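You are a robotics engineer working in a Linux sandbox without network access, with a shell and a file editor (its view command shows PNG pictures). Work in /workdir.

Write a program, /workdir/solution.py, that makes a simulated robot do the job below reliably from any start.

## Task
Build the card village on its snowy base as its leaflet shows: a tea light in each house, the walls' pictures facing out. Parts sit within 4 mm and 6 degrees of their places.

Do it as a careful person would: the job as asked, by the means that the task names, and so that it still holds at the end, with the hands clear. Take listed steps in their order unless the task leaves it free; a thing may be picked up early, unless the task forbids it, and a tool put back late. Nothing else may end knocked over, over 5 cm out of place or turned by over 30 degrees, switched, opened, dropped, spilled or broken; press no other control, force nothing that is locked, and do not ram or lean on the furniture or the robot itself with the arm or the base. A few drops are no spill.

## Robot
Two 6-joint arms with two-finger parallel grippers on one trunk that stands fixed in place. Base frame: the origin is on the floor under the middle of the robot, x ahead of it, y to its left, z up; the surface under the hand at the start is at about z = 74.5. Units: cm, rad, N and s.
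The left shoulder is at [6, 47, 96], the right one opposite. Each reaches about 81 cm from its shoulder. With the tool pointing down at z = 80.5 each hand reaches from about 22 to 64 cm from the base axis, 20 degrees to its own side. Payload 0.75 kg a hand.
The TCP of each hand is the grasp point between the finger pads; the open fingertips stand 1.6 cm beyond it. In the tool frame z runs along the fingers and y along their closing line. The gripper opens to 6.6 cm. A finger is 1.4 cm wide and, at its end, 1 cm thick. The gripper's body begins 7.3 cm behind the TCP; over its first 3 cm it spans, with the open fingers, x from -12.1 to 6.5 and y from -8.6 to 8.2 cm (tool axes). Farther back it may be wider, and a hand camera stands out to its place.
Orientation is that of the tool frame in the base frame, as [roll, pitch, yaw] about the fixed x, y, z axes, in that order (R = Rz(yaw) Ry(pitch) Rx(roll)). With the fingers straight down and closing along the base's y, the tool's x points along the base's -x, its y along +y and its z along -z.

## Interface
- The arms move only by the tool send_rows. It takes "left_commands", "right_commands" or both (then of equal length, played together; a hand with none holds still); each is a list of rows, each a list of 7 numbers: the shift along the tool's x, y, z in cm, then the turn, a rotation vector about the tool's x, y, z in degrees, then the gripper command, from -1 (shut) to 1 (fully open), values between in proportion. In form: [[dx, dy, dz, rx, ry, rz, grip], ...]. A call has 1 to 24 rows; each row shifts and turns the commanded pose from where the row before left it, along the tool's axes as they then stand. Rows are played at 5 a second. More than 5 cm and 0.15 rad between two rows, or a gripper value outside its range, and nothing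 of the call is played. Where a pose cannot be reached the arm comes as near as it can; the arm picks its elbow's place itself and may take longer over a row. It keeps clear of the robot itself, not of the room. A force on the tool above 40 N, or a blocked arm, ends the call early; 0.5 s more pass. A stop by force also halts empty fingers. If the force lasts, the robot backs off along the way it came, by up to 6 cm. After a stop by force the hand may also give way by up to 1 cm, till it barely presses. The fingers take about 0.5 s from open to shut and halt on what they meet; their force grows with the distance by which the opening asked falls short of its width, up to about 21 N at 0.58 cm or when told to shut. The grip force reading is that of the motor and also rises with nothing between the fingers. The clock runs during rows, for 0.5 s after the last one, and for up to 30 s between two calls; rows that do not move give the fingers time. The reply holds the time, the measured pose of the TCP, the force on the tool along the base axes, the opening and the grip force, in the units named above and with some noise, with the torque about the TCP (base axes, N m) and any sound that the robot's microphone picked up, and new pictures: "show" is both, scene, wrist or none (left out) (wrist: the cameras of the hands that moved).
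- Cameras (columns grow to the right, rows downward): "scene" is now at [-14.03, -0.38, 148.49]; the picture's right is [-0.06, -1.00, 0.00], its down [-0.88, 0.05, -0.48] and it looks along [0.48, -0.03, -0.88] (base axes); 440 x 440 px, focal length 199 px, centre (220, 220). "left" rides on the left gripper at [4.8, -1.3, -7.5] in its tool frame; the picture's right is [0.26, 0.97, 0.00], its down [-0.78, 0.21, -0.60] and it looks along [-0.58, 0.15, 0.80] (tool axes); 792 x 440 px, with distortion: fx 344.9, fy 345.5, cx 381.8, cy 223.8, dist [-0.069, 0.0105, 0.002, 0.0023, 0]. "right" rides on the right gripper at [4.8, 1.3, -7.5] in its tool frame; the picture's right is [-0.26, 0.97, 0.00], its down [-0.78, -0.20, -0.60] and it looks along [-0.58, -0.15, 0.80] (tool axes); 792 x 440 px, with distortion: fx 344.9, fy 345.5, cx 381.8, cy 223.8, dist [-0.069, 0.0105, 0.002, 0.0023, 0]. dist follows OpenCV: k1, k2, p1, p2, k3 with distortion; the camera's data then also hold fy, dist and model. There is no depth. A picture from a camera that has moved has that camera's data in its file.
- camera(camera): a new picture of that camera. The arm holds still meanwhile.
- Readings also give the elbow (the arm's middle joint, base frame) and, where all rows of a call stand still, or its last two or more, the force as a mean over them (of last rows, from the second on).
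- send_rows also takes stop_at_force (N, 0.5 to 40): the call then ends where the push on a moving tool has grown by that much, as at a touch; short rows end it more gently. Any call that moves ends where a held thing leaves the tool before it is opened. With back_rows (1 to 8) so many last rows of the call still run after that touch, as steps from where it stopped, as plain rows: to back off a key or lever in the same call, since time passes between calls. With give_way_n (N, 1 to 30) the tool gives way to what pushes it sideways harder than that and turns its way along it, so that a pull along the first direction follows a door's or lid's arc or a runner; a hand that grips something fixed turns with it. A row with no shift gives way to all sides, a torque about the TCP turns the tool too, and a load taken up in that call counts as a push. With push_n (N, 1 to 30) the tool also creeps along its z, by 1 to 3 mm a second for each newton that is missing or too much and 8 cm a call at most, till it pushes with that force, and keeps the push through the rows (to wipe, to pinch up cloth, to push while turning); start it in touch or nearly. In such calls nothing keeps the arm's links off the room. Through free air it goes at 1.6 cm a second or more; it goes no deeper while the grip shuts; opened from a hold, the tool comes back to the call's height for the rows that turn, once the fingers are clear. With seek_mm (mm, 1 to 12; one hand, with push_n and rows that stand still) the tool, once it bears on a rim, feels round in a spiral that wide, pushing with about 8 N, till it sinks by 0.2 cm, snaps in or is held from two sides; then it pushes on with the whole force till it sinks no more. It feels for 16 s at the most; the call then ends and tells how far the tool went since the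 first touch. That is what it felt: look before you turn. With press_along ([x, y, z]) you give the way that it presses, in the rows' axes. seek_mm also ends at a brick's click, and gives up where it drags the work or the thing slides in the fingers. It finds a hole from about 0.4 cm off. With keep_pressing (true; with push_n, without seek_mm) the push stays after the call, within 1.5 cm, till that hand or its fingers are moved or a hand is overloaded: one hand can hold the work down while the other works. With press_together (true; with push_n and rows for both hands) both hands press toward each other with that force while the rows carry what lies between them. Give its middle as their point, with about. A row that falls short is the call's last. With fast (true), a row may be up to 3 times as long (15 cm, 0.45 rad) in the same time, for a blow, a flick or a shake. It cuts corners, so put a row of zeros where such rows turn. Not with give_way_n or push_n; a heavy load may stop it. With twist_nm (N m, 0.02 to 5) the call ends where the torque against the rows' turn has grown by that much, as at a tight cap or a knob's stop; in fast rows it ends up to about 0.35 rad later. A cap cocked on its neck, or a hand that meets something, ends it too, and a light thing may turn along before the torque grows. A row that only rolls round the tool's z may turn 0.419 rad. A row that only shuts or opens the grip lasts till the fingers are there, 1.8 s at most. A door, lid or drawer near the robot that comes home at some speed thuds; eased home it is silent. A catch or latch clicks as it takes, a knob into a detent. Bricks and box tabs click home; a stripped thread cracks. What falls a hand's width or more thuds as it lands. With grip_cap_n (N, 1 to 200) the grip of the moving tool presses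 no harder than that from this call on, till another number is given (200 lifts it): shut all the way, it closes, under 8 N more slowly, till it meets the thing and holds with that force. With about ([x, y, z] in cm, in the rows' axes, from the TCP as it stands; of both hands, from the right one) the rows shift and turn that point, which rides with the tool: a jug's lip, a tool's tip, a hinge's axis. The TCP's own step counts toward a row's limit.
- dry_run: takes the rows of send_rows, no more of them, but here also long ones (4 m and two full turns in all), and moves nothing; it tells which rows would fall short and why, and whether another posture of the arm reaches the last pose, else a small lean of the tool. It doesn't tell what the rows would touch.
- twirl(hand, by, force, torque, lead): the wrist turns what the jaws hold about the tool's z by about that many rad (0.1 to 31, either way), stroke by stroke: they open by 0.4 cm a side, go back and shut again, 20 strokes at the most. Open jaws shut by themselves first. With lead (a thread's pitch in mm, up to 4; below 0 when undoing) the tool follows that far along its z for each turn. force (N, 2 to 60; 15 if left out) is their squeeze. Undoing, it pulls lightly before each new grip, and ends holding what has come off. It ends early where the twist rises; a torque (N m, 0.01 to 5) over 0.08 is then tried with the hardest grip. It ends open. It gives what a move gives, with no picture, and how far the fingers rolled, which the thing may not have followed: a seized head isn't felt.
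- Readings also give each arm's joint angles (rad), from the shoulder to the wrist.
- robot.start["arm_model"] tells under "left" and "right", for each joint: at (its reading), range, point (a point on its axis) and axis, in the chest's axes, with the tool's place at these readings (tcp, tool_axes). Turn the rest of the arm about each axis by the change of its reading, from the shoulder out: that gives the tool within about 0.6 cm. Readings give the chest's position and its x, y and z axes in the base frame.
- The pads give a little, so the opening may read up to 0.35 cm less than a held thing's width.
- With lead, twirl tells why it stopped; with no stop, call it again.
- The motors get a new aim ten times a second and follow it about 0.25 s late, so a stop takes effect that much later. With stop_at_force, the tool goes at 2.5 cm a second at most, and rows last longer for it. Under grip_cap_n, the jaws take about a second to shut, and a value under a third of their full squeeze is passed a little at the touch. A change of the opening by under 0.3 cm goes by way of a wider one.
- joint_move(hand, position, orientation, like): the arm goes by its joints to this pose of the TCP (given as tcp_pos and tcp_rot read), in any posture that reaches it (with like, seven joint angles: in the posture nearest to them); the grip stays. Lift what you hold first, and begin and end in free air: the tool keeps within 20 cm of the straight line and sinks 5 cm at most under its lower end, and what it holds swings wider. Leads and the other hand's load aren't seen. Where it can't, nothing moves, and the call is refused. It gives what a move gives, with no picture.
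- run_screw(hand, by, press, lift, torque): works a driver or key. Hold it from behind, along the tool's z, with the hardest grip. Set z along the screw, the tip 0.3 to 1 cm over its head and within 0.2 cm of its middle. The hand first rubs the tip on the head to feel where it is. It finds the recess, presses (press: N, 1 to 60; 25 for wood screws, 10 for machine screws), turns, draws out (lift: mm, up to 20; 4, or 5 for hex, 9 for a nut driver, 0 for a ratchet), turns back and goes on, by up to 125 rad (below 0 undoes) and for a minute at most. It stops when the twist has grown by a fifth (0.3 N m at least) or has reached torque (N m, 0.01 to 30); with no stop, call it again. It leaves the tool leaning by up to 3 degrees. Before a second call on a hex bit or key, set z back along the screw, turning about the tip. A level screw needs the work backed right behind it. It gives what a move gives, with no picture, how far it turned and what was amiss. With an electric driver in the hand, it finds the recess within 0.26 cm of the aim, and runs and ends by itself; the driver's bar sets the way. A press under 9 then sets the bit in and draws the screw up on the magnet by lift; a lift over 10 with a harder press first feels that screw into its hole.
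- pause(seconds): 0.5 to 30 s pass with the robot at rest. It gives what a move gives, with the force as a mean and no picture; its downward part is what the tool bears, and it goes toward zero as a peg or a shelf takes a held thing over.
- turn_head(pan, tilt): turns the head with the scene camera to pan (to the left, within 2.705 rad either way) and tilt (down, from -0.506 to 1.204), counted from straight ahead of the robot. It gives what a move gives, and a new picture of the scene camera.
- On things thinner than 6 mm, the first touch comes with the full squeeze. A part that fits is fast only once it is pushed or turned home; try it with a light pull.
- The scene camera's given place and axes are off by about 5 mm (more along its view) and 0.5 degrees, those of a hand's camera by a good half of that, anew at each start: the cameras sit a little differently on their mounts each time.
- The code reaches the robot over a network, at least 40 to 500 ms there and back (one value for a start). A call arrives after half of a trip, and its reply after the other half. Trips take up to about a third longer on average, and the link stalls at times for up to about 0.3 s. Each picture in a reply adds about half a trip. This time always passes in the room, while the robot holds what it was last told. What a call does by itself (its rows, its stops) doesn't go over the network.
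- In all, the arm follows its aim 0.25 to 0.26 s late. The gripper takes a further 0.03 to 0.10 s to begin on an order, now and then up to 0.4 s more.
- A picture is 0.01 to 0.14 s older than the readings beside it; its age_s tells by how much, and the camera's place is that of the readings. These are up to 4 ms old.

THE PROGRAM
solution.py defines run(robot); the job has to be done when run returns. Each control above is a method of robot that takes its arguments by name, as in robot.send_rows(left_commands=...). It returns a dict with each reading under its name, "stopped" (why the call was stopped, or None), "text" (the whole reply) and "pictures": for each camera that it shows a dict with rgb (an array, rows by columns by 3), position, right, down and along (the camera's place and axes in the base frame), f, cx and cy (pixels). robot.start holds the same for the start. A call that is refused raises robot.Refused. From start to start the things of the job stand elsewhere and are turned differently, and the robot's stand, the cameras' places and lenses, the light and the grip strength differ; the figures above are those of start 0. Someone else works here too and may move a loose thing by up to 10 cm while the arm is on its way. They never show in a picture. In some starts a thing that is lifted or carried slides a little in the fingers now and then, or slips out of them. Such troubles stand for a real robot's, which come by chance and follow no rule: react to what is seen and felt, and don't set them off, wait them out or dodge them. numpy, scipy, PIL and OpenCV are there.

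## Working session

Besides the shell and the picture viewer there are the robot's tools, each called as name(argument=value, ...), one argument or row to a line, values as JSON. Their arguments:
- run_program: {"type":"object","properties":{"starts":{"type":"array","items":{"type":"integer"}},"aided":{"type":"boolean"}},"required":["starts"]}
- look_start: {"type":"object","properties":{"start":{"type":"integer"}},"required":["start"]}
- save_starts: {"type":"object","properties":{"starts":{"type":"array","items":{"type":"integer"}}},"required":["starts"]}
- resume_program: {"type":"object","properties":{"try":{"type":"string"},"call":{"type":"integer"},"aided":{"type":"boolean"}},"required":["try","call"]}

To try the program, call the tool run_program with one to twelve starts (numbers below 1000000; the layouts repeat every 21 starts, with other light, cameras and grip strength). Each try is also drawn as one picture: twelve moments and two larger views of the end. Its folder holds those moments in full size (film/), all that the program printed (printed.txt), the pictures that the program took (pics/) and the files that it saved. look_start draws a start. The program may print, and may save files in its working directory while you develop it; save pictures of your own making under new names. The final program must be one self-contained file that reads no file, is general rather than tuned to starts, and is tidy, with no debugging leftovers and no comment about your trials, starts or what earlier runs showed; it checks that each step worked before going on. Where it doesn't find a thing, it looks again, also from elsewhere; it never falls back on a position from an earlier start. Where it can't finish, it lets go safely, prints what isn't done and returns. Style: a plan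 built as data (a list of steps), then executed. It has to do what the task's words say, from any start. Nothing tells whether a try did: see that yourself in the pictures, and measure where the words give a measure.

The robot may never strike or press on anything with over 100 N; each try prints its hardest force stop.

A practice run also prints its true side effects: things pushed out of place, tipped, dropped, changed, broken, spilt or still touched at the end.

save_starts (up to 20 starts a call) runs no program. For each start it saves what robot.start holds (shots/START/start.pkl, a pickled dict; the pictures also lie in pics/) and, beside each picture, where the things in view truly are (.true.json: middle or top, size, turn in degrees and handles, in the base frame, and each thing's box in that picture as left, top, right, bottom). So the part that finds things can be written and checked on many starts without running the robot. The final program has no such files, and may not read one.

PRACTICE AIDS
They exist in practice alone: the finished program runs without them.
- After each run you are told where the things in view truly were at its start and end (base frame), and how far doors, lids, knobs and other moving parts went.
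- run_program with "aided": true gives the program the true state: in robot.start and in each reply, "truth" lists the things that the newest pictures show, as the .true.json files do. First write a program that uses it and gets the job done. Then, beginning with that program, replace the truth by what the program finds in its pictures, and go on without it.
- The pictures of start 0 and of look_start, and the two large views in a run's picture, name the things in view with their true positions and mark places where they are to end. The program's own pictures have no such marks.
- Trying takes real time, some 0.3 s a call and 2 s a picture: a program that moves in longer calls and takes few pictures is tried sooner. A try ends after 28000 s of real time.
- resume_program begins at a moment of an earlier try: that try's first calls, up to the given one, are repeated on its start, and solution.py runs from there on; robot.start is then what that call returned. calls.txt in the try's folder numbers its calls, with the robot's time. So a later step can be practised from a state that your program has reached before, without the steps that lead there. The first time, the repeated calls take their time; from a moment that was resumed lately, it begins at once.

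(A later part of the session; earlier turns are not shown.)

```bash
cd /workdir && cat src/a_geom.py src/b_shapes.py
```

```text
import collections
import contextlib
import functools
import itertools

import cv2
import numpy as np
from scipy.ndimage import binary_dilation, binary_erosion, gaussian_filter
from scipy.optimize import least_squares
from scipy.signal import fftconvolve
from scipy.spatial import ConvexHull
from scipy.spatial.transform import Rotation

# ---------------------------------------------------------------- poses (4 x 4, cm)

X, Y, Z = np.eye(3)
DEG = np.pi / 180
TABLE = 74.5
LEDGE = 18.8, 84.0      # front edge and top of the robot's own platform


def shift(x=0.0, y=0.0, z=0.0):
    T = np.eye(4)
    T[:3, 3] = x, y, z
    return T


def spin(vector):
    T = np.eye(4)
    T[:3, :3] = cv2.Rodrigues(np.asarray(vector, float))[0]
    return T


def turn(axis, degrees):
    return spin(axis * degrees * DEG)


def inverse(T):
    out = np.eye(4)
    out[:3, :3] = T[:3, :3].T
    out[:3, 3] = -T[:3, :3].T @ T[:3, 3]
    return out


def apply(T, points):
    return np.asarray(points, float) @ T[:3, :3].T + T[:3, 3]


def step(twist):
    """The pose that a shift and a rotation vector lead to."""
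    T = spin(twist[3:])
    T[:3, 3] = twist[:3]
    return T


def steps(twists):
    """The same for many twists."""
    poses = np.tile(np.eye(4), (len(twists), 1, 1))
    poses[:, :3, :3], poses[:, :3, 3] = Rotation.from_rotvec(twists[:, 3:]).as_matrix(), twists[:, :3]
    return poses


def between(A, B):
    """Shift and rotation vector from pose A to pose B, in the axes of A."""
    T = inverse(A) @ B
    return np.r_[T[:3, 3], Rotation.from_matrix(T[:3, :3]).as_rotvec()]


def apart(A, B):
    """Distance (cm) and angle (degrees) between two poses."""
    twist = between(A, B)
    return np.linalg.norm(twist[:3]), np.linalg.norm(twist[3:]) / DEG


def blend(A, B, part):
    return A @ step(between(A, B) * part)


def adjoint(T):
    R = T[:3, :3]
    return np.block([[R, np.cross(T[:3, 3], R.T).T], [np.zeros((3, 3)), R]])


def yaw(T):
    return np.arctan2(T[1, 0], T[0, 0]) / DEG


def spread(*sizes):
    """Six sizes in cm and rad, from two or six in cm and degrees."""
    return np.repeat(sizes, 6 // len(sizes)) * np.repeat([1, DEG], 3)


def unit(v):
    return v / np.maximum(np.linalg.norm(v, axis=-1, keepdims=True), 1e-9)


# ---------------------------------------------------------------- arm kinematics

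SIGN = {"left": 1, "right": -1}
UPPER_ARM, UPPER_BEND, FOREARM, WRIST_TO_TCP = 30.59, 0.1962, 30.0, 19.97
LIMITS = np.array([[-3.054, 3.054], [-1.815, 1.2217], [0.035, 3.1067],
                   [-3.054, 3.054], [-1.8326, 2.199], [-3.054, 3.054]])
DOWN = turn(Y, 180)


def shoulder(side):
    return np.array([6.0, 47.0 * SIGN[side], 96.0])


def chain(side, q):
    """The frames of the six joints and of the tool."""
    up = -SIGN[side] * Z
    frames = [shift(*shoulder(side)) @ spin(up * q[0])]
    frames.append(frames[-1] @ spin(Y * q[1]))
    elbow = UPPER_ARM * np.array([np.sin(UPPER_BEND), 0, np.cos(UPPER_BEND)])
    frames.append(frames[-1] @ shift(*elbow) @ spin(Y * q[2]))
    frames.append(frames[-1] @ shift(z=FOREARM) @ spin(up * q[3]))
    frames.append(frames[-1] @ spin(Y * q[4]))
    frames.append(frames[-1] @ spin(up * q[5]))
    frames.append(frames[-1] @ shift(z=WRIST_TO_TCP))
    return frames


def forward(side, q):
    return chain(side, q)[-1]


def jacobian(side, q):
    """The tool's twist, in its own axes, for each joint's turn."""
    frames = chain(side, q)
    axes = np.array([F[:3, 1] if i in (1, 2, 4) else -SIGN[side] * F[:3, 2] for i, F in enumerate(frames[:6])])
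    arms = frames[6][:3, 3] - np.array([F[:3, 3] for F in frames[:6]])
    R = frames[6][:3, :3]
    return np.vstack([(np.cross(axes, arms) @ R).T, (axes @ R).T])


def joints_for(side, T):
    """Joint angles (elbow up, wrist bent down) for one tool pose or many; NaN beyond the arm's length."""
    x, y, z = np.moveaxis(T[..., :3, 3] - T[..., :3, 2] * WRIST_TO_TCP - shoulder(side), -1, 0)
    cosine = (x * x + y * y + z * z - UPPER_ARM ** 2 - FOREARM ** 2) / (2 * UPPER_ARM * FOREARM)
    heading, bend = np.arctan2(y, x), np.arccos(np.where(abs(cosine) < 1, cosine, np.nan))
    lean = np.arctan2(np.hypot(x, y), z) - np.arctan2(FOREARM * np.sin(bend), UPPER_ARM + FOREARM * cosine)
    c, s, ch, sh = np.cos(lean + bend), np.sin(lean + bend), np.cos(heading), np.sin(heading)
    axes = np.array([[ch * c, sh * c, -s], [-sh, ch, 0 * c], [ch * s, sh * s, c]])
    M, g = np.einsum("ij...,...jk->ik...", axes, T[..., :3, :3]), -SIGN[side]
    return np.stack([g * heading, lean - UPPER_BEND, bend + UPPER_BEND, g * np.arctan2(M[1, 2], M[0, 2]),
                     np.arccos(np.clip(M[2, 2], -1, 1)), g * np.arctan2(M[2, 1], -M[2, 0])], -1)


def mount(side):
    """The hand camera's nominal pose in the tool frame."""
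    g = SIGN[side]
    u, _, v = np.linalg.svd(np.array([[0.256 * g, 0.967, 0], [-0.776, 0.205 * g, -0.597], [-0.577, 0.153 * g, 0.803]]).T)
    T = shift(4.81, -1.29 * g, -7.47)
    T[:3, :3] = u @ v
    return T



# ---------------------------------------------------------------- what the things look like

RED, BLUE, FIR, MINT = (165, 38, 34), (75, 135, 175), (38, 108, 60), (145, 178, 148)
WHITE, CREAM, FLAME, BRICK = (220, 220, 218), (225, 218, 198), (215, 170, 75), (115, 52, 42)
WOOD, GRAVEL, RING, KRAFT = (175, 145, 102), (150, 135, 112), (175, 160, 135), (170, 140, 100)
CUT, STAR, SHADE = (165, 155, 135), (190, 150, 35), (85, 60, 35)
PAINT = {"red": RED, "blue": BLUE}

BOARD = 1.4             # thickness of the base and of the rack
CARD = 0.3              # thickness of a card
TAB = 0.8               # length of the tab under a card
TAB_WIDTH = {"door": 4.0, "gable": 2.8, "window": 3.4, "short": 3.0, "tall": 5.4}
PLOTS = {"red": (-4.9, 1.2), "blue": (4.9, 1.2)}
LAWNS = {"red": (-12.6, -2.2), "blue": (12.6, -2.2)}
RACK_ROWS = {-3.1: (-22.05, "red window, short, blue window, red door, short, red window"),
             3.1: (-19.95, "blue door, tall, red gable, blue window, blue gable, tall")}
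RACK_PITCH = 8.4
LOOSE = ("light", "light", "roof", "roof")      # the parts that are not in the rack
WALL_OFFSET = 2.95      # from the middle of a plot to its slots
WALL_SIDES = (("door", 0), ("window", 90), ("gable", 180), ("window", 270))
EAVES = {"red": 5.0, "blue": 7.0}
GABLE = 3.15            # height of a gable above the eaves
RIDGE = 4.06            # height of a roof's ridge above its lower edges
LEAN = 5.6              # how far (degrees) a card can lean in a slot of the base; positive toward its picture
OPEN = 6.6              # the gripper's full opening


def rectangle(x, y, half_x, half_y):
    return np.array([(x - half_x, y - half_y), (x + half_x, y - half_y),
                     (x + half_x, y + half_y), (x - half_x, y + half_y)])


def circle(x, y, radius, count=48, arc=360):
    angles = np.linspace(0, arc * DEG, count, endpoint=arc < 360)
    return np.c_[x + radius * np.cos(angles), y + radius * np.sin(angles)]


def mirrored(right_half):
    """The whole outline of a shape that is symmetric about x = 0."""
    half = np.array(right_half, float)
    return np.vstack([half, half[half[:, 0] > 0][::-1] * (-1, 1)])


def flat(points, z=0.0):
    return np.c_[points, np.full(len(points), z)]


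def box(xs, ys, zs):
    return np.array(list(itertools.product(xs, ys, zs)), float)


class Shape:
    """A thing's coloured edges and patches, the triangles that hide what lies behind, and its bulk."""

    def __init__(self):
        self.edges = np.zeros((0, 15))      # point, tangent, face normal, colour inside, colour outside
        self.patches = np.zeros((0, 10))    # point, normal, colour, whether it is present
        self.triangles = np.zeros((0, 3, 3))
        self.hulls = []
        self.hides_itself = False

    def line(self, frame, corners, inside, outside=None, closed=True, gap=0.3):
        """Edges in the plane z = 0 of a frame, seen from +z, with the inside to their left."""
        corners = np.asarray(corners, float)
        ends = np.roll(corners, -1, 0)
        for a, b in list(zip(corners, ends))[:None if closed else -1]:
            count = max(1, round(np.linalg.norm(b - a) / gap))
            points = apply(frame, flat(a + (b - a) * (np.arange(count)[:, None] + 0.5) / count))
            rest = np.r_[frame[:3, :2] @ unit(b - a), frame[:3, 2], inside, outside or (np.nan,) * 3]
            self.edges = np.vstack([self.edges, np.c_[points, np.tile(rest, (count, 1))]])

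    def paint(self, frame, points, colour, present=True):
        """Spots, seen from +z, that have a colour or must not have it."""
        rest = np.r_[frame[:3, 2], colour, present]
        self.patches = np.vstack([self.patches, np.c_[apply(frame, flat(points)), np.tile(rest, (len(points), 1))]])

    def sheet(self, frame, corners, thickness=CARD):
        """A convex plate below the plane z = 0 of a frame."""
        p = apply(frame, flat(corners, -thickness / 2))
        self.triangles = np.vstack([self.triangles, [(p[0], p[i], p[i + 1]) for i in range(1, len(p) - 1)]])
        self.hulls.append(ConvexHull(apply(frame, np.vstack([flat(corners), flat(corners, -thickness)]))))

    def block(self, corners):
        self.hulls.append(ConvexHull(corners))
        self.triangles = np.vstack([self.triangles, corners[self.hulls[-1].simplices]])

    def corners(self):
        return np.vstack([hull.points[hull.vertices] for hull in self.hulls])

    def bounds(self):
        return self.corners.min(0)[:, None], self.corners.max(0)[:, None]

    def dots(self):
        """Points all over the surface."""
        points = []
        for a, b, c in np.vstack([hull.points[hull.simplices] for hull in self.hulls]):
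            count = int(max(np.linalg.norm([a - b, b - c, c - a], axis=1)) / 0.4) + 1
            i, j = np.triu_indices(count + 1)
            points.append(a + np.outer(i, b - a) / count + np.outer(j - i, c - a) / count)
        points = np.vstack([self.corners] + points)
        pitch = max(0.7, np.ptp(points, axis=0).max() / 25)
        return points[np.unique(np.floor(points / pitch), axis=0, return_index=True)[1]]

    def planes(self):
        """The bounding planes of each hull, as many for each."""
        sets = [np.unique(hull.equations.round(5), axis=0) for hull in self.hulls]
        return np.array([np.resize(planes, (max(map(len, sets)), 4)) for planes in sets], np.float32)

    def gap(self, pose, points):
        """The least distance between the shape, standing at a pose, and some points."""
        back = inverse(pose)
        local = (back[:3, :3] @ points.T + back[:3, 3:]).astype(np.float32)
        low, high = self.bounds
        local = local[:, ((local > low - 4) & (local < high + 4)).all(0)]
        return float((self.planes[..., :3] @ local + self.planes[..., 3:]).max(1).min(initial=4.0))


def base_shape():
    """Base frame: z = 0 on its top, x toward the blue plot, the paths on the side of -y."""
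    shape, top = Shape(), np.eye(4)
    shape.line(top, rectangle(0, 0, 16, 5.75), WHITE, WOOD, gap=0.6)
    shape.paint(top, box((-15, -10, 0, 10, 15), (-4.9, 1.5, 4.7), [0])[:, :2], WHITE)
    for colour, (x, y) in PLOTS.items():
        for kind, side in WALL_SIDES:
            frame = shift(x, y) @ turn(Z, side)
            shape.line(frame, [(-3.1, -3.5), (3.1, -3.5)], PAINT[colour], WHITE, False)
            shape.line(frame, rectangle(0, -WALL_OFFSET, TAB_WIDTH[kind] / 2 + 0.16, 0.285)[::-1], PAINT[colour], WHITE)
        for side in (-1, 1):
            shape.line(top, [(x + 1.1 * side, -4 - 1.6 * side), (x + 1.1 * side, -4 + 1.6 * side)], GRAVEL, WHITE, False)
        shape.line(shift(x, y, 0.4), circle(0, 0, 2.35), RING)
        shape.line(top, circle(*LAWNS[colour], 2.305), MINT, WHITE)
        shape.paint(top, np.vstack([rectangle(x, y, 2.7, 2.7), circle(x, y, 1.2, 6)]), PAINT[colour])
        shape.paint(top, rectangle(*LAWNS[colour], 1.0, 1.2), MINT)
    shape.block(box((-16, 16), (-5.75, 5.75), (-BOARD, 0)))
    return shape


@functools.lru_cache(None)
def rack_shape(empty_slots=()):
    """Rack frame: z = 0 on its top, x along its rows, the cards' pictures on the side of -y."""
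    shape = Shape()
    for x, y, kind in empty_slots:
        shape.line(np.eye(4), rectangle(x, y, TAB_WIDTH[kind] / 2 + 0.08, 0.17)[::-1], WOOD, SHADE)
    shape.block(box((-25.9, 25.9), (-5.1, 5.1), (-BOARD, 0)))
    return shape


def card_outline(kind, colour):
    if kind == "short":
        return mirrored([(1.2, -TAB), (1.5, 0.35 - TAB), (1.5, 0), (2.7, 0), (2.7, 0.25), (1.62, 2.2), (2.25, 2.2), (1.25, 4.2),
                         (1.75, 4.2), (0.78, 6.0), (0.45, 6.0), (0.18, 5.4), (0.18, 3.0)])
    if kind == "tall":
        return mirrored([(0, 3.0), (0.18, 3.0), (0.18, 0.6), (0.45, 0), (2.7, 0), (2.7, 0.25), (1.72, 2.2), (2.3, 2.2),
                         (1.32, 4.2), (1.8, 4.2), (0.9, 6.0), (1.3, 6.0), (0.65, 7.6), (0.9, 7.6), (0, 9.2)])
    tab, eaves = TAB_WIDTH[kind] / 2, EAVES[colour]
    top = [(2.75, 0), (2.75, eaves)] if kind == "window" else [(3.1, 0), (3.1, eaves + 0.05), (0, eaves + GABLE)]
    return mirrored([(tab - 0.3, -TAB), (tab, 0.35 - TAB), (tab, 0)] + top)


def card_shape(kind, colour):
    """Card frame: x along the card, z up from its shoulders, the picture on the side of -y."""
    shape, outline = Shape(), card_outline(kind, colour)
    front = turn(X, 90) @ shift(z=CARD / 2)
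    paint = PAINT.get(colour, FIR)
    plain = {"door": [(-2.2, 1.2), (2.2, 1.2), (-2.1, 3.2), (2.1, 3.2), (0, EAVES.get(colour, 0) + 0.6)],
             "gable": [(-1.6, 1.4), (1.6, 1.4), (0, 2.4), (-1.6, 3.6), (1.6, 3.6)],
             "window": [(-1.4, 0.7), (1.4, 0.7), (0, 1.0), (0, 3.7)],
             "short": [(-1.2, 1.0), (1.2, 1.0), (0, 1.6), (-0.8, 3), (0.8, 3)],
             "tall": [(-1.2, 1.4), (1.2, 1.4), (0, 3.6), (0, 4.8), (0, 6.2)]}[kind]
    for face, tone in ((front, paint), (turn(Z, 180) @ front, KRAFT if colour else FIR)):
        shape.line(face, outline, tone)
        if tone != KRAFT:
            shape.paint(face, plain, tone)
            shape.paint(face, outline + 0.7 * unit(outline - outline.mean(0)), tone, False)
    shape.edges[(shape.edges[:, 2] > 7.5) & (kind == "tall"), 9:12] = STAR
    for a, b in zip(outline, np.roll(outline, -1, 0)):
        length, slope = np.linalg.norm(b - a), np.arctan2(*(b - a)[::-1]) / DEG
        if length > 1.5 and min(abs(a[0]), abs(b[0])) != 0.18:
            for side in (0, 180):
                strip = turn(X, 90) @ shift(*(a + b) / 2) @ turn(Z, slope) @ turn(X, 90) @ turn(Z, side)
                shape.line(strip, [(-length / 2, -CARD / 2), (length / 2, -CARD / 2)], CUT, closed=False, gap=0.45)
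    if kind == "window":
        rows = (2.55,) if colour == "red" else (2.15, 5.15)
    else:
        rows = (5.15,) if (kind, colour) == ("door", "blue") else ()
    for x, z in itertools.product((-1.4, 1.4), rows):
        shape.line(front, rectangle(x, z, 0.8, 0.95)[::-1], paint, WHITE)
    if kind == "door":
        arch = np.vstack([(1.2, 0.1), circle(0, 2.35, 1.2, 13, 180), (-1.2, 0.1)])
        shape.line(front, arch[::-1], paint, WHITE, False)
    if kind == "gable":
        shape.line(front, circle(0, EAVES[colour] + 0.25, 0.95, 24)[::-1], paint, WHITE)
    upper = outline[outline[:, 1] >= 0]
    shape.sheet(front, upper[ConvexHull(upper).vertices])
    if kind != "tall":
        shape.sheet(front, rectangle(0, -TAB / 2, TAB_WIDTH[kind] / 2, TAB / 2))
    return shape


def roof_shape():
    """Roof frame: z = 0 under its lower edges, the ridge along y."""
    shape, length = Shape(), 3.83 * np.sqrt(2)
    shape.hides_itself = True
    for side in (0, 180):
        slope = turn(Z, side) @ shift(z=RIDGE) @ turn(Y, 45)
        shape.line(slope, rectangle(length / 2, 0, length / 2, 3.8), WHITE, closed=False)
        shape.sheet(slope, rectangle(length / 2, 0, length / 2, 3.8))
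        shape.paint(slope, box((2, 4.5), (-3, 0, 3), [0])[:, :2], WHITE)
        shape.paint(slope, box([0.5], (-3, 3), [0])[:, :2], WHITE)
        shape.paint(turn(Z, side), [(5.2, -2.5), (5.2, 2.5), (-2.8, 5.2), (2.8, 5.2)], WHITE, False)
    for side, foot in ((0, RIDGE), (90, RIDGE - 0.8), (180, RIDGE), (270, RIDGE - 0.8)):
        wall = turn(Z, side) @ turn(X, 90) @ shift(z=0.8)
        shape.line(wall, [(-0.8, 5.6), (-0.8, RIDGE - 0.8), (0, foot), (0.8, RIDGE - 0.8), (0.8, 5.6)], BRICK, closed=False)
        shape.paint(wall, [(0, 4.4), (0, 5.2)], BRICK)
    shape.block(box((-0.8, 0.8), (-0.8, 0.8), (3.3, 6.1)))
    return shape


def light_shape():
    """Tea light frame: z = 0 under the middle of its body."""
    shape, top = Shape(), shift(z=1.7)
    shape.line(top, circle(0, 0, 1.9), CREAM)
    shape.paint(top, circle(0, 0, 1.3, 10), CREAM)
    shape.paint(shift(z=2.5), [(0, 0)], FLAME)
    shape.paint(np.eye(4), circle(0, 0, 3.4, 10), CREAM, False)
    shape.sheet(top, circle(0, 0, 1.9, 10), 1.7)
    shape.block(box((-0.35, 0.35), (-0.35, 0.35), (1.7, 3.6)))
    return shape


@functools.lru_cache(None)
def part_shape(kind, colour):
    return roof_shape() if kind == "roof" else light_shape() if kind == "light" else card_shape(kind, colour)


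@functools.lru_cache(None)
def hand_shape(side, opening):
    """Tool frame: two fingers, their rail, the camera, a bracket and the wrist."""
    shape = Shape()
    for way in (-1, 1):
        cuts = ((1.6, 0.68, (0, 0.45)), (-5.4, 2.7, (0.4, 2.3)), (-7.0, 2.7, (0.5, 2.3)))
        shape.block(np.vstack([box((-x, x), way * (opening / 2 + np.array(ys)), [z]) for z, x, ys in cuts]))
        shape.block(box((-2.8, 2.8), way * (opening / 2 + np.array([2.0, 4.5])), (-7.0, -5.1)))
    half = max(7.9, 5.4 + opening / 2)
    shape.block(box((-2.8, 2.8), (-half, half), (-10.5, -7.0)))
    shape.hulls.append(ConvexHull(mount(side)[:3, 3] + box((-1.3, 1.8), (-1.3, 1.3), (-2.5, 0.6))))
    shape.block(box((-12.4, -2), (-2.6, 2.6), (-14, -8.8)))
    shape.block(box((-4.5, 4.5), (-4.5, 4.5), (-24, -10.5)))
    return shape


def forearm_shape():
    """In the frame of the fourth joint, from the wrist back past the elbow."""
    shape = Shape()
    shape.block(box((-4, 4), (-4.5, 4.5), (-FOREARM - 4, 0)))
    return shape
```

```bash
cd /workdir && cat src/c_vision.py src/d_search.py
```

```text
# ---------------------------------------------------------------- fitting shapes to pictures

def tint(rgb):
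    """Hue and saturation of colours, whatever their brightness."""
    logs = np.log(np.maximum(rgb, 0) + 12.0)
    return logs[..., ::2] - logs[..., 1:2]


def likeness(seen, wanted, breadth=0.2):
    """How well seen colours fit wanted ones, from 0 to 1."""
    want = tint(wanted)
    width = breadth * (1 + np.linalg.norm(want, axis=-1))
    hue = ((tint(seen) - want) ** 2).sum(-1) / width ** 2
    level = np.log((seen.max(-1) + 5) / (wanted.max(-1) + 5))
    return np.exp(-0.5 * (hue + (np.maximum(level - 0.3, 0) / 0.25) ** 2 + (np.minimum(level + 0.8, 0) / 0.4) ** 2))


class Body:
    """Anything whose pose is estimated: a thing on the table or a hand."""

    place = None        # where a part stands
    toppled = False     # whether it is a card that is in no slot

    def __init__(self, name, pose, shape=None):
        self.name, self.pose, self.shape = name, pose, shape or Shape()

    @property
    def foot(self):
        """How high its frame is over what it stands on."""
        return -self.shape.corners[:, 2].min()

    def covers(self, points, margin):
        """Which points lie over or under the body, or within a margin of that."""
        low, high = self.shape.bounds
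        local = apply(inverse(self.pose), points)[..., :2]
        return ((local > low[:2, 0] - margin) & (local < high[:2, 0] + margin)).all(-1)


def mesh(bodies):
    """The triangles of some bodies and of the robot's platform, in the room."""
    platform = flat([(LEDGE[0], -200), (LEDGE[0], 200), (-60, 0)], LEDGE[1])
    return np.vstack([[platform]] + [apply(body.pose, body.shape.triangles) for body in bodies])


class Tie:
    """The belief that a body stands at anchor.pose @ offset (or at offset), give or take sigma (cm, degrees) in a frame on it."""

    def __init__(self, body, offset, sigma, anchor=None, frame=np.eye(4)):
        self.body, self.offset, self.anchor = body, offset, anchor
        self.weights = adjoint(inverse(frame)) / spread(*sigma)[:, None]


class View:
    """A picture, taken by a camera that rides on a body."""

    def __init__(self, picture, body, mounting, balance=1.0, arms=()):
        self.rgb, self.body, self.mounting, self.balance, self.arms = picture["rgb"], body, mounting, balance, list(arms)
        self.focal = np.array([picture["f"], picture.get("fy", picture["f"])])
        self.centre = np.array([picture["cx"], picture["cy"]])
        self.distortion = picture.get("dist", np.zeros(5))
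        self.size = np.array(self.rgb.shape[1::-1])

    def image(self):
        return cv2.GaussianBlur((self.rgb * self.balance).astype(np.float32), (0, 0), 0.7)

    @property
    def pose(self):
        return self.body.pose @ self.mounting

    def pixels(self, points):
        """Where points of the room lie in the picture; far outside it if they are out of sight."""
        local = apply(inverse(self.pose), points)
        depth = np.maximum(local[..., 2], 0.5)
        x, y = np.clip(local[..., 0] / depth, -1.8, 1.8), np.clip(local[..., 1] / depth, -1.8, 1.8)
        k1, k2, p1, p2, _ = self.distortion
        r2 = x * x + y * y
        scale = 1 + r2 * (k1 + k2 * r2)
        bent = np.stack([x * scale + 2 * p1 * x * y + p2 * (r2 + 2 * x * x),
                         y * scale + 2 * p2 * x * y + p1 * (r2 + 2 * y * y)], -1)
        return np.where(local[..., 2:] > 0.5, bent * self.focal + self.centre, -1e3)

    def shows(self, pixels, border=3):
        return ((pixels > border) & (pixels < self.size - 1 - border)).all(-1)

    def colours(self, pixels):
        grid = pixels.reshape(-1, pixels.shape[-2], 2).astype(np.float32)
        parts = [cv2.remap(self.image, grid[i:i + 30000], None, cv2.INTER_LINEAR, borderMode=cv2.BORDER_REPLICATE)
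                 for i in range(0, len(grid), 30000)]
        return np.vstack(parts).reshape(*pixels.shape[:-1], 3)

    def sees(self, points, bodies, border=3):
        """Which points are in the picture, and behind neither these bodies nor the arms."""
        seen = self.shows(self.pixels(points), border)
        rays, corners = points[seen] - self.pose[:3, 3], mesh([*bodies, *self.arms]) - self.pose[:3, 3]
        volume = np.linalg.det(corners)
        walls = np.cross(corners, np.roll(corners, -1, 1)) * np.sign(volume)[:, None, None]
        a, b, c = rays.astype(np.float32) @ walls.transpose(1, 2, 0).astype(np.float32)
        reach = 1 - 0.35 / np.linalg.norm(rays, axis=1, keepdims=True)
        seen[seen] = ~((a > 0) & (b > 0) & (c > 0) & ((a + b + c) * reach > abs(volume))).any(1)
        return seen


class Edges:
    """The edges of some bodies that a view should show, and where the picture has them."""

    def __init__(self, view, bodies, blockers):
        self.view, self.bodies = view, bodies
        eye = view.pose[:3, 3]
        rows, owners = [np.zeros((0, 15))], [np.zeros(0, int)]
        for index, body in enumerate(bodies):
            edges = body.shape.edges
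            points = apply(body.pose, edges[:, :3])
            facing = (unit(eye - points) * (edges[:, 6:9] @ body.pose[:3, :3].T)).sum(1) > 0.04
            keep = np.flatnonzero(facing & view.shows(view.pixels(points)))
            if len(keep):
                keep = keep[view.sees(points[keep], [b for b in blockers if b is not body or b.shape.hides_itself])]
            rows.append(edges[keep])
            owners.append(np.full(len(keep), index))
        self.rows, self.owner = np.vstack(rows), np.concatenate(owners)
        points, tangents, normals = self.placed(0), self.placed(3), self.placed(6)
        self.plain = (unit(eye - points) * normals).sum(1) > 0.2        # not seen at a graze
        self.start = view.pixels(points)
        along = unit(view.pixels(points + 0.01 * tangents) - self.start)
        self.inward = along[:, ::-1] * (1, -1)

    def placed(self, column):
        """Points (column 0) or directions of the edges in the room."""
        poses = np.array([b.pose for b in self.bodies])[self.owner]
        turned = np.einsum("nij,nj->ni", poses[:, :3, :3], self.rows[:, column:column + 3])
        return turned + poses[:, :3, 3] if column == 0 else turned

    def scores(self, reach):
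        """For each edge, how much each place across it, up to reach pixels off, looks like that edge."""
        offsets = np.arange(-reach - 3, reach + 3.1, 0.5)
        seen = self.view.colours(self.start[:, None] + offsets[:, None] * self.inward[:, None])
        inside, outside = self.rows[:, None, 9:12], self.rows[:, None, 12:15]
        change = seen[:, 7:-5] - seen[:, 5:-7]
        strength = np.linalg.norm(change, axis=-1)
        like = likeness(seen, inside)
        within, beyond = like[:, 10:-2], like[:, 2:-10]
        agree = np.maximum((unit(change) * unit(np.nan_to_num(inside - outside))).sum(-1), 0)
        differ = np.maximum(1 - beyond / np.maximum(within, 0.05), 0.25)
        known = np.isfinite(outside[..., 0])
        trust = within * np.where(known, agree ** 2, differ)
        return offsets[6:-6], strength * np.where(known, agree, 1), trust

    def match(self, reach):
        """Finds each edge within reach pixels: sets its offset and the weight of the find."""
        offsets, strength, trust = self.scores(reach + 0.5)
        before, here, after = strength[:, :-2], strength[:, 1:-1], strength[:, 2:]
        quality = ((here >= before) & (here > after)) * trust[:, 1:-1] * here ** 2 / (here ** 2 + 64)
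        best = (quality * np.sqrt(here) * np.exp(-(offsets[1:-1] / reach) ** 2)).argmax(1)
        at = np.arange(len(best)), best
        bow = np.minimum(before[at] - 2 * here[at] + after[at], -1e-6)
        self.found = offsets[1:-1][best] + 0.25 * np.clip((before[at] - after[at]) / bow, -1, 1)
        self.weight = np.where(quality[at] > 0.1, quality[at], 0)

    def errors(self):
        """Each edge's distance from its find in pixels, and how that changes as its point moves in the room."""
        points = self.placed(0)
        pixels = self.view.pixels(points)
        slopes = np.stack([((self.view.pixels(points + 0.01 * axis) - pixels) * self.inward).sum(1) / 0.01
                           for axis in (X, Y, Z)], 1)
        return ((pixels - self.start) * self.inward).sum(1) - self.found, slopes, points


def leverage(pose, points, slopes):
    """Carries slopes at points over to a twist of the pose that the points ride on."""
    R = pose[:3, :3]
    return np.c_[slopes @ R, np.cross(points - pose[:3, 3], slopes) @ R]


def solve(sets, ties, scale):
    """One robust least-squares step for all tied bodies; returns the covariance of each."""
    free = list(dict.fromkeys(tie.body for tie in ties))
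    slot = {body: slice(6 * i, 6 * i + 6) for i, body in enumerate(free)}
    rows, errors = [], []
    for tie in ties:
        J = np.zeros((6, 6 * len(free)))
        J[:, slot[tie.body]] = np.eye(6)
        if tie.anchor in slot:
            J[:, slot[tie.anchor]] = -adjoint(inverse(tie.offset))
        expected = tie.offset if tie.anchor is None else tie.anchor.pose @ tie.offset
        rows.append(tie.weights @ J)
        errors.append(tie.weights @ between(expected, tie.body.pose))
    for edges in sets:
        error, slopes, points = edges.errors()
        J = np.zeros((len(error), 6 * len(free)))
        if edges.view.body in slot:
            J[:, slot[edges.view.body]] -= leverage(edges.view.body.pose, points, slopes)
        for index, body in enumerate(edges.bodies):
            if body in slot:
                own = edges.owner == index
                J[own, slot[body]] += leverage(body.pose, points[own], slopes[own])
        weight = np.sqrt(edges.weight) / (1 + (error / scale) ** 2) / max(scale, 0.8)
        rows.append(J * weight[:, None])
        errors.append(error * weight)
    J, error = np.vstack(rows), np.concatenate(errors)
    covariance = np.linalg.inv(J.T @ J)
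    change = -covariance @ (J.T @ error)
    for body in free:
        body.pose = body.pose @ step(change[slot[body]])
    return {body: covariance[slot[body], slot[body]] for body in free}


def fit(views, bodies, blockers, ties, reaches):
    """Moves the tied bodies till the shapes match the pictures, searching ever more narrowly."""
    for reach in reaches:
        sets = [edges for edges in (Edges(view, bodies, blockers) for view in views) if len(edges.rows)]
        for edges in sets:
            edges.match(reach)
        for scale in (reach / 1.5, reach / 2.5, reach / 3):
            covariance = solve(sets, ties, scale)
    return sets, covariance


def support(sets, *bodies):
    """How many edges of some bodies the pictures confirm, and how many they should show."""
    good = total = 0
    for edges in sets:
        own = edges.plain & np.isin(edges.owner, [i for i, body in enumerate(edges.bodies) if body in bodies])
        good += (own & (edges.weight > 0) & (abs(edges.errors()[0]) < 1.0)).sum()
        total += own.sum()
    return good, total


def sighted(sets, *bodies):
    good, total = support(sets, *bodies)
    return good >= max(12, 0.25 * total)


def belied(sets, *bodies):
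    good, total = support(sets, *bodies)
    return good < 0.25 * total - 4


def slide(view, bodies, blockers, reach):
    """The shift of the picture, up to reach pixels, that best lays the shapes' colours on it."""
    edges = Edges(view, bodies, blockers)
    if not len(edges.rows):
        return np.zeros(2)
    every = slice(None, None, max(1, len(edges.rows) // 250))
    start, inward, inside = edges.start[every], edges.inward[every], edges.rows[every, 9:12]
    best = np.zeros(2)
    for span, pitch in ((reach, 4), (4, 1)):
        grid = best + np.array(list(itertools.product(np.arange(-span, span + 1, pitch), repeat=2)))
        within, beyond = (likeness(view.colours(start + grid[:, None] + d * inward), inside) for d in (pitch + 1, -pitch - 1))
        score = (within * (1 - beyond)).sum(1) * (1 - 0.2 * (grid ** 2).sum(1) / reach ** 2)
        best = grid[score.argmax()]
    return best



# ---------------------------------------------------------------- searching pictures

def leaning(seen, wanted):
    """How clearly seen colours are wanted ones, even if blurred into the wood of the table, from 0 to 1."""
    have, want = tint(seen) - tint(WOOD), tint(wanted) - tint(WOOD)
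    size = np.linalg.norm(want, axis=-1)
    part = np.clip((have * want).sum(-1) / size ** 2, 0, 1.1)
    astray = ((have - part[..., None] * want) ** 2).sum(-1) / (0.07 + 0.2 * size) ** 2
    level = np.log((seen.max(-1) + 5) / (wanted.max(-1) + 5))
    return np.clip(2 * part - 0.35, 0, 1) * np.exp(-0.5 * (astray + (np.maximum(abs(level + 0.3) - 0.55, 0) / 0.25) ** 2))


def rate(views, bodies, poses, blockers):
    """How well the views show all the colours of a body, and of those that ride on it, at each of many poses."""
    seats = [inverse(bodies[0].pose) @ body.pose for body in bodies]
    spots = np.vstack([np.c_[apply(seat, body.shape.patches[:, :3]), body.shape.patches[:, 3:6] @ seat[:3, :3].T,
                             body.shape.patches[:, 6:]] for seat, body in zip(seats, bodies)])
    spots = spots[(spots[:, 9] > 0) | (len(bodies) == 1)]
    groups = (spots[:, None, 6:] == np.unique(spots[:, 6:], axis=0)).all(-1)
    shares = groups / groups.sum(0)
    counts = np.full((len(poses), groups.shape[1]), 0.3)
    scores, middles = 0.02 * counts, poses[:, :3] @ np.r_[spots[:, :3].mean(0), 1]
    for view, first in itertools.product(views, range(0, len(poses), 5000)):
        some = first + np.flatnonzero(view.sees(middles[first:first + 5000], blockers))
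        if len(some):
            turns = poses[some, :3, :3].transpose(0, 2, 1)
            points = spots[:, :3] @ turns + poses[some, None, :3, 3]
            pixels = view.pixels(points)
            shown = view.shows(pixels) & ((unit(view.pose[:3, 3] - points) * (spots[:, 3:6] @ turns)).sum(-1) > 0.15)
            like = leaning(view.colours(pixels), spots[:, 6:9])
            scores[some] += (shown * np.where(spots[:, 9] > 0, like, 1 - like)) @ shares
            counts[some] += shown @ shares
    return np.exp(np.log(scores / counts + 0.01).mean(1))


def hunt(views, bodies, poses, pitch, blockers, count=8):
    """The best places for a body among and between poses that lie a pitch apart, with their ratings."""
    ratings, dice = rate(views, bodies, poses, blockers), np.random.default_rng(0)
    for _ in range(count):
        best = poses[ratings.argmax()]
        alike = np.linalg.norm(poses[:, :3, :3] - best[:3, :3], axis=(1, 2)) <= 4.5 * max(pitch[3:])
        ratings[alike & (np.linalg.norm(poses[:, :3, 3] - best[:3, 3], axis=1) < 3 * max(pitch[:3]))] = -1
        for size in (0.6, 0.25):
            near = best @ steps(np.vstack([np.zeros(6), dice.normal(0, size, (80, 6)) * pitch]))
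            closer = rate(views, bodies, near, blockers)
            best = near[closer.argmax()]
        yield closer.max(), best


def trace(view, card, spots, count=4):
    """The best places among some spots for a card that lies on its face or back, by its outline alone, with their ratings."""
    rim, pitch, half = card.shape.edges[card.shape.edges[:, 7] > 0.9], 0.2, 35
    axes = [np.arange(low - 7, high + 7, pitch) for low, high in zip(spots.min(0)[:2], spots.max(0)[:2])]
    grid = np.stack(np.meshgrid(*axes, [TABLE + 0.6], indexing="ij"), -1)[:, :, 0]
    pixels = view.pixels(grid)
    dx, dy = np.gradient(cv2.GaussianBlur(np.log(view.colours(pixels) + 12), (0, 0), 1.2), axis=(0, 1))
    field = ((dx + 1j * dy) ** 2).sum(-1) * view.shows(pixels)      # squared, so that either side may be the lighter one
    field, finds = field / (abs(field) + 0.0005), []
    for angle in range(0, 360, 5):
        pose = turn(Z, angle) @ turn(X, 90) @ shift(z=-rim[:, 2].mean())
        stencil = np.zeros((2 * half + 1, 2 * half + 1), complex)
        cells = half - (apply(pose, rim[:, :3])[:, :2] / pitch).round().astype(int)
        stencil[tuple(cells.T)] = -(rim[:, 3:6] @ pose[:2, :3].T @ (1, -1j)) ** 2 / len(rim)
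        scores = fftconvolve(field, stencil, "same").real
        finds.append((scores.max(), shift(*grid.reshape(-1, 3)[scores.argmax()]) @ pose))
    for rating, pose in sorted(finds, key=lambda find: -find[0])[:count]:
        yield from ((rating, pose @ turn(Z, face)) for face in (0, 180))


def bare_wood(view, parts):
    """The pixels of a view that show nothing but the table."""
    mask = (likeness(view.image, np.float32(WOOD), 0.1) > 0.5).astype(np.uint8)
    for part in parts:
        cv2.fillConvexPoly(mask, cv2.convexHull(view.pixels(apply(part.pose, part.shape.corners)).astype(np.int32)), 0)
    _, labels, sizes, _ = cv2.connectedComponentsWithStats(cv2.morphologyEx(mask, cv2.MORPH_OPEN, np.ones((3, 3))))
    return (labels > 0) & (sizes[labels, cv2.CC_STAT_AREA] > 0.06 * view.focal.prod())


class Relief:
    """How high the things on the table may be, at most: all is taken to be full till a camera has looked through it."""

    CELL = 1.5
    STEEP, TALLEST = 3.3, 31    # what is tall leans back, as a leaflet on its stand does

    def __init__(self):
        axes = np.arange(26, 90, self.CELL), np.arange(-63, 64, self.CELL), np.arange(0, 32, self.CELL) + TABLE
        self.points = np.stack(np.meshgrid(*axes, indexing="ij"), -1)
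        self.free = np.zeros(self.points.shape[:3], bool)

    def carve(self, view, parts):
        pixels = view.pixels(self.points)
        shown = view.shows(pixels)
        columns, rows = pixels[shown].round().astype(int).T
        self.free[shown] |= bare_wood(view, parts)[rows, columns]

    def omit(self, thing):
        """Leaves a known thing out of the map."""
        self.free[..., 0] |= thing.covers(self.points[..., 0, :], 1.6)

    def feet(self, inset):
        """Points just above the table wherever it is not bare, lowered by an inset."""
        return self.points[~self.free[..., 0], 0] + (0.8 - inset) * Z

    def surface(self, inset):
        """Points on the outside of all that stands about, moved inward by an inset."""
        xs = self.points[..., 0, 0]
        inland = xs - np.maximum.accumulate(np.where(self.free[..., 0], xs, xs.min() - self.CELL))
        heights = self.points[..., 2] - TABLE
        full = np.logical_and.accumulate(~self.free & (heights < np.minimum(self.STEEP * inland, self.TALLEST)[..., None]), -1)
        full |= binary_dilation(full, np.ones((1, 7, 1))) & ~self.free & (heights > 8)      # boards overhang their feet
        inward = unit(np.stack(np.gradient(gaussian_filter(full.astype(float), 1)), -1))
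        return (self.points + inset * inward)[full & ~binary_erosion(full, border_value=1) & (heights > 0)]
```

```bash
cd /workdir && cat src/e_arm.py; cat src/j_run.py
```

```text
# ---------------------------------------------------------------- one arm

class Trouble(Exception):
    """A step did not go as it should."""


class NoWay(Trouble):
    """A hand cannot get somewhere."""


class Hopeless(Trouble):
    """Nothing is left to be tried."""


def read_pose(reply, side):
    T = shift(*reply[side + "_tcp_pos"])
    T[:3, :3] = Rotation.from_euler("xyz", reply[side + "_tcp_rot"]).as_matrix()
    return T


class Arm:
    """An arm with soft joints, whose readings are corrected by what its camera sees."""

    # Likely sizes of the errors: joint zeros, the shoulder's seat, the camera's seat.
    DOUBT = np.r_[np.array([1.2, 1, 1.5, 3, 3, 3]) * DEG, spread(1.2, 1.2, 0.4, 0.35, 0.35, 0.1), spread(0.35, 0.35)]

    def __init__(self, robot, side):
        self.robot, self.side = robot, side
        self.errors, self.sightings, self.trim = 0 * self.DOUBT, [], np.eye(4)
        self.lead = np.array([[5, -4, -7, 3, 2, 4], [-6, -32, -20, -4, -8, -7]]) / 1000    # aim less reading, each way
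        self.hand, self.forearm = Body(side + " hand", np.eye(4)), Body(side + " forearm", np.eye(4), forearm_shape())
        self.grip, self.held, self.hold = OPEN, None, None
        self.read(robot.start)
        self.aim = self.q

    def read(self, reply):
        self.reply = reply
        self.q = joints_for(self.side, read_pose(reply, self.side))
        if np.isnan(self.q).any():
            self.q = np.delete(reply[self.side + "_joint angles"], 2)
        self.opening = reply[self.side + "_gripper_width"]
        self.refresh()

    def refresh(self):
        self.hand.pose, self.forearm.pose = self.tool(self.q), self.frames(self.q)[3]
        self.hand.shape = hand_shape(self.side, round(self.opening, 1))
        if self.held:
            self.held.pose = self.hand.pose @ self.hold

    def footing(self, errors):
        """How the whole arm is displaced in the room."""
        return shift(*shoulder(self.side)) @ step(errors[6:12]) @ shift(*-shoulder(self.side))

    def frames(self, q):
        return self.trim @ self.footing(self.errors) @ np.array(chain(self.side, q + self.errors[:6]))

    def tool(self, q):
        return self.frames(q)[-1]

    @property
    def mounting(self):
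        return mount(self.side) @ step(self.errors[12:])

    def postures(self, poses):
        """The readings that put the tool at poses, and how far (rad) each stays from the end of the arm's range."""
        q = joints_for(self.side, inverse(self.trim @ self.footing(self.errors)) @ poses) - self.errors[:6]
        ends = 6 * (np.ptp(LIMITS, axis=1) / 2 - abs(q - LIMITS.mean(1))).min(-1)
        return q, np.nan_to_num(np.minimum.reduce([q[..., 2] - UPPER_BEND, q[..., 4], ends]))

    def posture(self, pose, spare=0.3):
        q, ease = self.postures(pose)
        return q if ease > spare else None

    def calibrate(self):
        """Finds the errors that best explain where the camera was seen to be at each reading; returns the worst misfit (cm)."""
        def misfit(e):
            rows = [between(self.footing(e) @ forward(self.side, q + e[:6]) @ mount(self.side) @ step(e[12:]), seen)
                    / spread(0.06, 0.12) for q, seen in self.sightings]
            return np.concatenate(rows + [e / self.DOUBT])
        self.errors = least_squares(misfit, self.errors, loss="soft_l1", f_scale=2, x_scale=self.DOUBT, ftol=1e-4).x
        self.refresh()
        return max(apart(self.tool(q) @ self.mounting, seen)[0] for q, seen in self.sightings)

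    def anchor(self, aim):
        """Sets the commanded pose outright, since it drifts as rows add up."""
        self.aim, pose = aim, forward(self.side, aim)
        with contextlib.suppress(self.robot.Refused):
            self.read(self.robot.joint_move(hand=self.side, position=pose[:3, 3].tolist(),
                                            orientation=Rotation.from_matrix(pose[:3, :3]).as_euler("xyz").tolist(),
                                            like=list(self.reply[self.side + "_joint angles"])))

    def row(self, twist):
        return [*map(float, twist / spread(1, 1)), float(np.clip(2 * self.grip / OPEN - 1, -1, 1))]

    def play(self, aims):
        """Sends the joints through these aims."""
        rows, last = [], self.aim
        for aim in np.clip(aims, *(LIMITS + (0.01, -0.01)).T):
            distance, angle = apart(forward(self.side, last), forward(self.side, aim))
            stops = [forward(self.side, q) for q in np.linspace(last, aim, 2 + int(max(distance / 4.5, angle / 7.5)))]
            rows += [self.row(twist) for twist in map(between, stops, stops[1:])]
            last = aim
        for first in range(0, len(rows), 24):
            try:
                self.read(self.robot.send_rows(**{self.side + "_commands": rows[first:first + 24]}))
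                stopped = self.reply["stopped"] or "out of reach" in self.reply["text"] and "out of reach"
            except self.robot.Refused as refusal:
                stopped = refusal
            if stopped:
                self.anchor(self.q)
                raise Trouble(f"the {self.side} arm was stopped: {stopped}")
        self.aim = last

    def jaws(self, opening):
        self.grip = opening
        self.play([self.aim] * 3)

    def relax(self):
        """Aims about where the joints are, so that the hand pushes on nothing."""
        behind = np.clip(self.aim - self.q, self.lead[1], self.lead[0])
        behind[1] = self.lead[:, 1].mean()
        self.play(np.linspace(self.aim, self.q + behind, 4)[1:])

    @property
    def strain(self):
        """How far (cm) the tool is held back from its aim by more than the joints' friction."""
        behind = self.aim - self.q
        return np.linalg.norm(jacobian(self.side, self.q)[:3] @ (behind - np.clip(behind, self.lead[1], self.lead[0])))

    def follow(self, path):
        """Goes through these readings, aiming past them by as much as the joints trail."""
        path = np.array(path)
        ways = np.tanh(np.diff(path, axis=0, prepend=[self.q]) / 0.001)
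        lead, aims = np.clip(self.aim - self.q, self.lead[1], self.lead[0]), []
        for q, way in zip(path, ways):
            lead = lead + abs(way) * (np.where(way > 0, *self.lead) - lead)
            aims.append(q + lead)
        self.play(aims)

    def line(self, pose, pace=0.5):
        """Moves the tool straight to a pose, by about pace cm a row."""
        distance, angle = apart(self.hand.pose, pose)
        count = int(max(distance, angle / 5) / pace) + 1
        path = [self.posture(blend(self.hand.pose, pose, (i + 1) / count), 0.1) for i in range(count)]
        if any(q is None for q in path) or abs(np.diff([self.q] + path, axis=0)).max() > 0.5:
            raise NoWay(f"the {self.side} arm cannot go straight there")
        self.follow(path)

    def levers(self, offset):
        """How a frame at an offset from the tool moves, in its own axes, for each joint's turn."""
        return adjoint(inverse(offset)) @ jacobian(self.side, self.q + self.errors[:6])

    def settle(self, goal, offset, tolerance, height=0.0, effort=1.2):
        """Nudges the joints till a frame at an offset from the tool is at its goal; returns the error left, in tolerances.

        With a height, the frame stays that far above the goal, on the arc along which the shoulder alone would lower it.
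        The arm gives up where its strain exceeds the effort."""
        weigh, grain = np.diag(1 / spread(*tolerance)), np.array([1.5, 1, 1, 0.6, 0.6, 1.2]) * DEG
        if height:
            arc = self.levers(offset)[:, 1] / self.levers(offset)[2, 1]
            goal = goal @ step(height * arc)
            weigh[:2, 2] = -weigh[:2, :2] @ arc[:2]
        for left in range(10, -1, -1):
            error = weigh @ between(self.hand.pose @ offset, goal)
            if abs(error).max() < 1 or self.strain > effort or not left:
                return abs(error).max()
            J = weigh @ self.levers(offset)
            change = 0.85 * np.linalg.solve(J.T @ J + np.diag(grain ** -2.0), J.T @ error)
            way = np.sign(change) * (abs(change) * np.linalg.norm(J, axis=0) > 0.35)
            slack = way * np.where(way > 0, *self.lead) - 0.1 * np.ptp(self.lead, axis=0)
            before, further = self.q, np.maximum(way * (self.aim - self.q), slack)
            self.play(np.linspace(self.aim, np.where(way, self.q + change + way * further, self.aim), 4)[1:])
            for row, sign in enumerate((1, -1)):
                moved = (way == sign) & (sign * (self.q - before) > 0.002) & (self.strain < 1.2)
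                self.lead[row, moved] += 0.3 * np.clip(self.aim - self.q - self.lead[row], -0.01, 0.01)[moved]

    def sink(self, depth, upright=True):
        """Lowers the load with the wrist left still: straight down, or by the shoulder alone."""
        levers, change = self.levers(self.hold)[:3, :3], np.zeros(6)
        change[:3] = np.linalg.solve(levers, -depth * Z) if upright else -depth * Y / levers[2, 1]
        start, moving = self.q + np.where(change > 0, *self.lead), abs(change) > 0.003
        self.play([np.where(moving, start + part * change, self.aim) for part in np.linspace(0, 1, 3 + int(depth / 0.25))])

    def wriggle(self):
        """Shakes the wrist and the heading loose while the shoulder keeps pressing."""
        middle = np.where(np.arange(6) == 1, self.aim, self.q + self.lead.mean(0) / 2 + (self.aim - self.q) / 2)
        swing = (np.ptp(self.lead, axis=0) / 2 + (0.001, 0, 0, 0.006, 0.006, 0.014)) * (1, 0, 1, 1, 1, 1)
        phases = np.outer(np.arange(12), (1, 0, 1, 1, 1, 1.5)) * np.pi / 3 + (0, 0, 0.5 * np.pi, 0, 0.5 * np.pi, 0)
        self.play([*(middle + swing * np.sin(phases)), middle])


# ---------------------------------------------------------------- the leaflet, step by step

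# A step's tasks (kind, house, side), the lean that its cards are left at, and the leans that other cards must have for it.
# The window walls fit closely, so the walls beside them are first tipped apart like a funnel, and set upright afterwards.
Step = collections.namedtuple("Step", "tasks lean needs")
APART = 5.0
SETBACKS = 25       # so many troubles are put up with
ENDS = [(kind, house, side) for house in PLOTS for kind, side in WALL_SIDES if kind != "window"]
SIDES = [(kind, house, side) for house in PLOTS for kind, side in WALL_SIDES if kind == "window"]
PLAN = [
    Step([("light", house) for house in PLOTS], None, {}),
    Step(ENDS, APART, {}),
    Step(SIDES, 0, {"door": APART, "gable": APART}),
    Step([("roof", house) for house in PLOTS], None, {"door": 0, "gable": 0, "window": 0}),
    Step([("short", house) for house in PLOTS], 0, {"door": 0, "gable": 0}),
    Step([("tall", house) for house in PLOTS], None, {"short": 0}),
]


class Foreman(Builder):
    """Works through the plan; after any trouble it finds out how things stand, and plans anew."""

    def __init__(self, robot):
        super().__init__(robot)
        self.plumbings = collections.Counter()

    def undone(self, plan):
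        """The steps of a plan that are left, each as a list of the jobs that are left of it."""
        done = [part.job.task for part in self.parts if part.job]
        steps = [[Job(self.base, task, step.lean, step.needs) for task in step.tasks if task not in done] for step in plan]
        return [jobs for jobs in steps if jobs]

    def straighten(self, needs, houses):
        """Makes sure that the cards of some houses have the leans that are needed."""
        cards = [card for card in self.slotted if card.job and card.job.house in houses and card.kind in needs]
        looks = collections.Counter()
        while True:
            self.track()
            wrong = [card for card in cards if card.sure and abs(card.lean - needs[card.kind]) > LEAN / 2 and self.plumbings[card] < 10]
            unsure = [card for card in cards if not card.sure and looks[card] < 3]
            if wrong:
                card = min(wrong, key=lambda card: card.kind == "window")
                self.plumbings[card] += 1
                hindrances = [arm.held for arm in self.arms if arm.held] + self.roofs_over(card)
                if hindrances:
                    self.set_aside(hindrances[0])
                    raise Trouble(f"the {card.name} leans")
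                self.plumb(card, needs[card.kind])
                looks.clear()
            elif unsure:
                card = unsure[0]
                with contextlib.suppress(NoWay):
                    if belied(self.examine(card, again=looks[card] > 0), card) and not self.roofs_over(card):
                        self.suspect(card, card.place)
                looks[card] += 1
            else:
                return

    def make_room(self, jobs):
        """Where parts have no route: looks closely at what stands near them, cuts the margins and clears cards out of the way."""
        if self.nerve == 3:
            raise Hopeless("no hand can bring the next parts to their places")
        self.nerve += 1
        self.chart([])
        for part in self.parts:
            goals = [job.place for job in jobs if job.takes(part)]
            if goals and part.place and not self.route(part, *goals)[1]:
                self.look_round(part)
                if not self.picks(part):
                    self.clear_round(part)

    def advance(self, steps):
        """Does the first of some steps. If its parts are hard to reach, the rack is drawn to a better place first."""
        self.straighten(steps[0][0].needs, [job.house for job in steps[0]])
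        for tows in range(4):
            moves = self.schedule(steps[0], iter(range(4)))
            self.note("schedule", moves and [f"{m.part.name}:{m.price:.1f}" for m in moves])
            if tows == 3 or any(arm.held for arm in self.arms) or (moves and (tows or self.hardship(steps[:1]) < 4)):
                break
            goal = self.handier_rack(steps)
            if goal is None or (moves and np.less(apart(goal, self.rack.pose), (0.8, 2)).all()):
                break
            self.tow(goal)
        if not moves:
            return self.make_room(steps[0])
        for index, move in enumerate(moves):
            self.straighten(move.job.needs, [later.job.house for later in moves[index:]])
            self.deliver(move.part, move.job)

    def inspect(self):
        """Looks the finished village over; whatever sits askew is put on again."""
        for part in self.parts:
            if part.kind in ("roof", "tall"):
                self.suspect(part, part.place)
        self.straighten({"door": 0, "gable": 0}, PLOTS)

    def work(self, plan):
        """Tells whether the plan was carried out."""
        for arm in self.arms:
            arm.anchor(arm.q)
        for _ in range(SETBACKS):
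            try:
                if self.rack_home is None:
                    self.survey()
                self.recover()
                self.track()
                self.tidy()
                while self.undone(plan):
                    self.advance(self.undone(plan))
                self.inspect()
                return True
            except Trouble as trouble:
                print(f"Setback: {trouble}.")
                self.note("TROUBLE", trouble)
                if isinstance(trouble, Hopeless):
                    break
        return False

    def withdraw(self):
        """Empties the hands and takes them away."""
        for arm, put_down in itertools.product(self.arms, (self.set_aside, self.set_aside, self.lay_down)):
            if arm.held and arm.opening > 0.1:
                with contextlib.suppress(Trouble):
                    put_down(arm.held)
        for arm in self.arms:
            with contextlib.suppress(Trouble):
                self.park(arm)


def run(robot):
    foreman = Foreman(robot)
    finished = foreman.work(PLAN)
    foreman.withdraw()
    left = [f"the {job.kind} on the {job.house} side" for jobs in foreman.undone(PLAN) for job in jobs]
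    left += [f"setting the {card.name} upright" for card in foreman.slotted if card.sure and abs(card.lean) > LEAN / 2]
    print("The village is built." if finished and not left else f"Not done: {', '.join(left) or 'the last check'}.")
```

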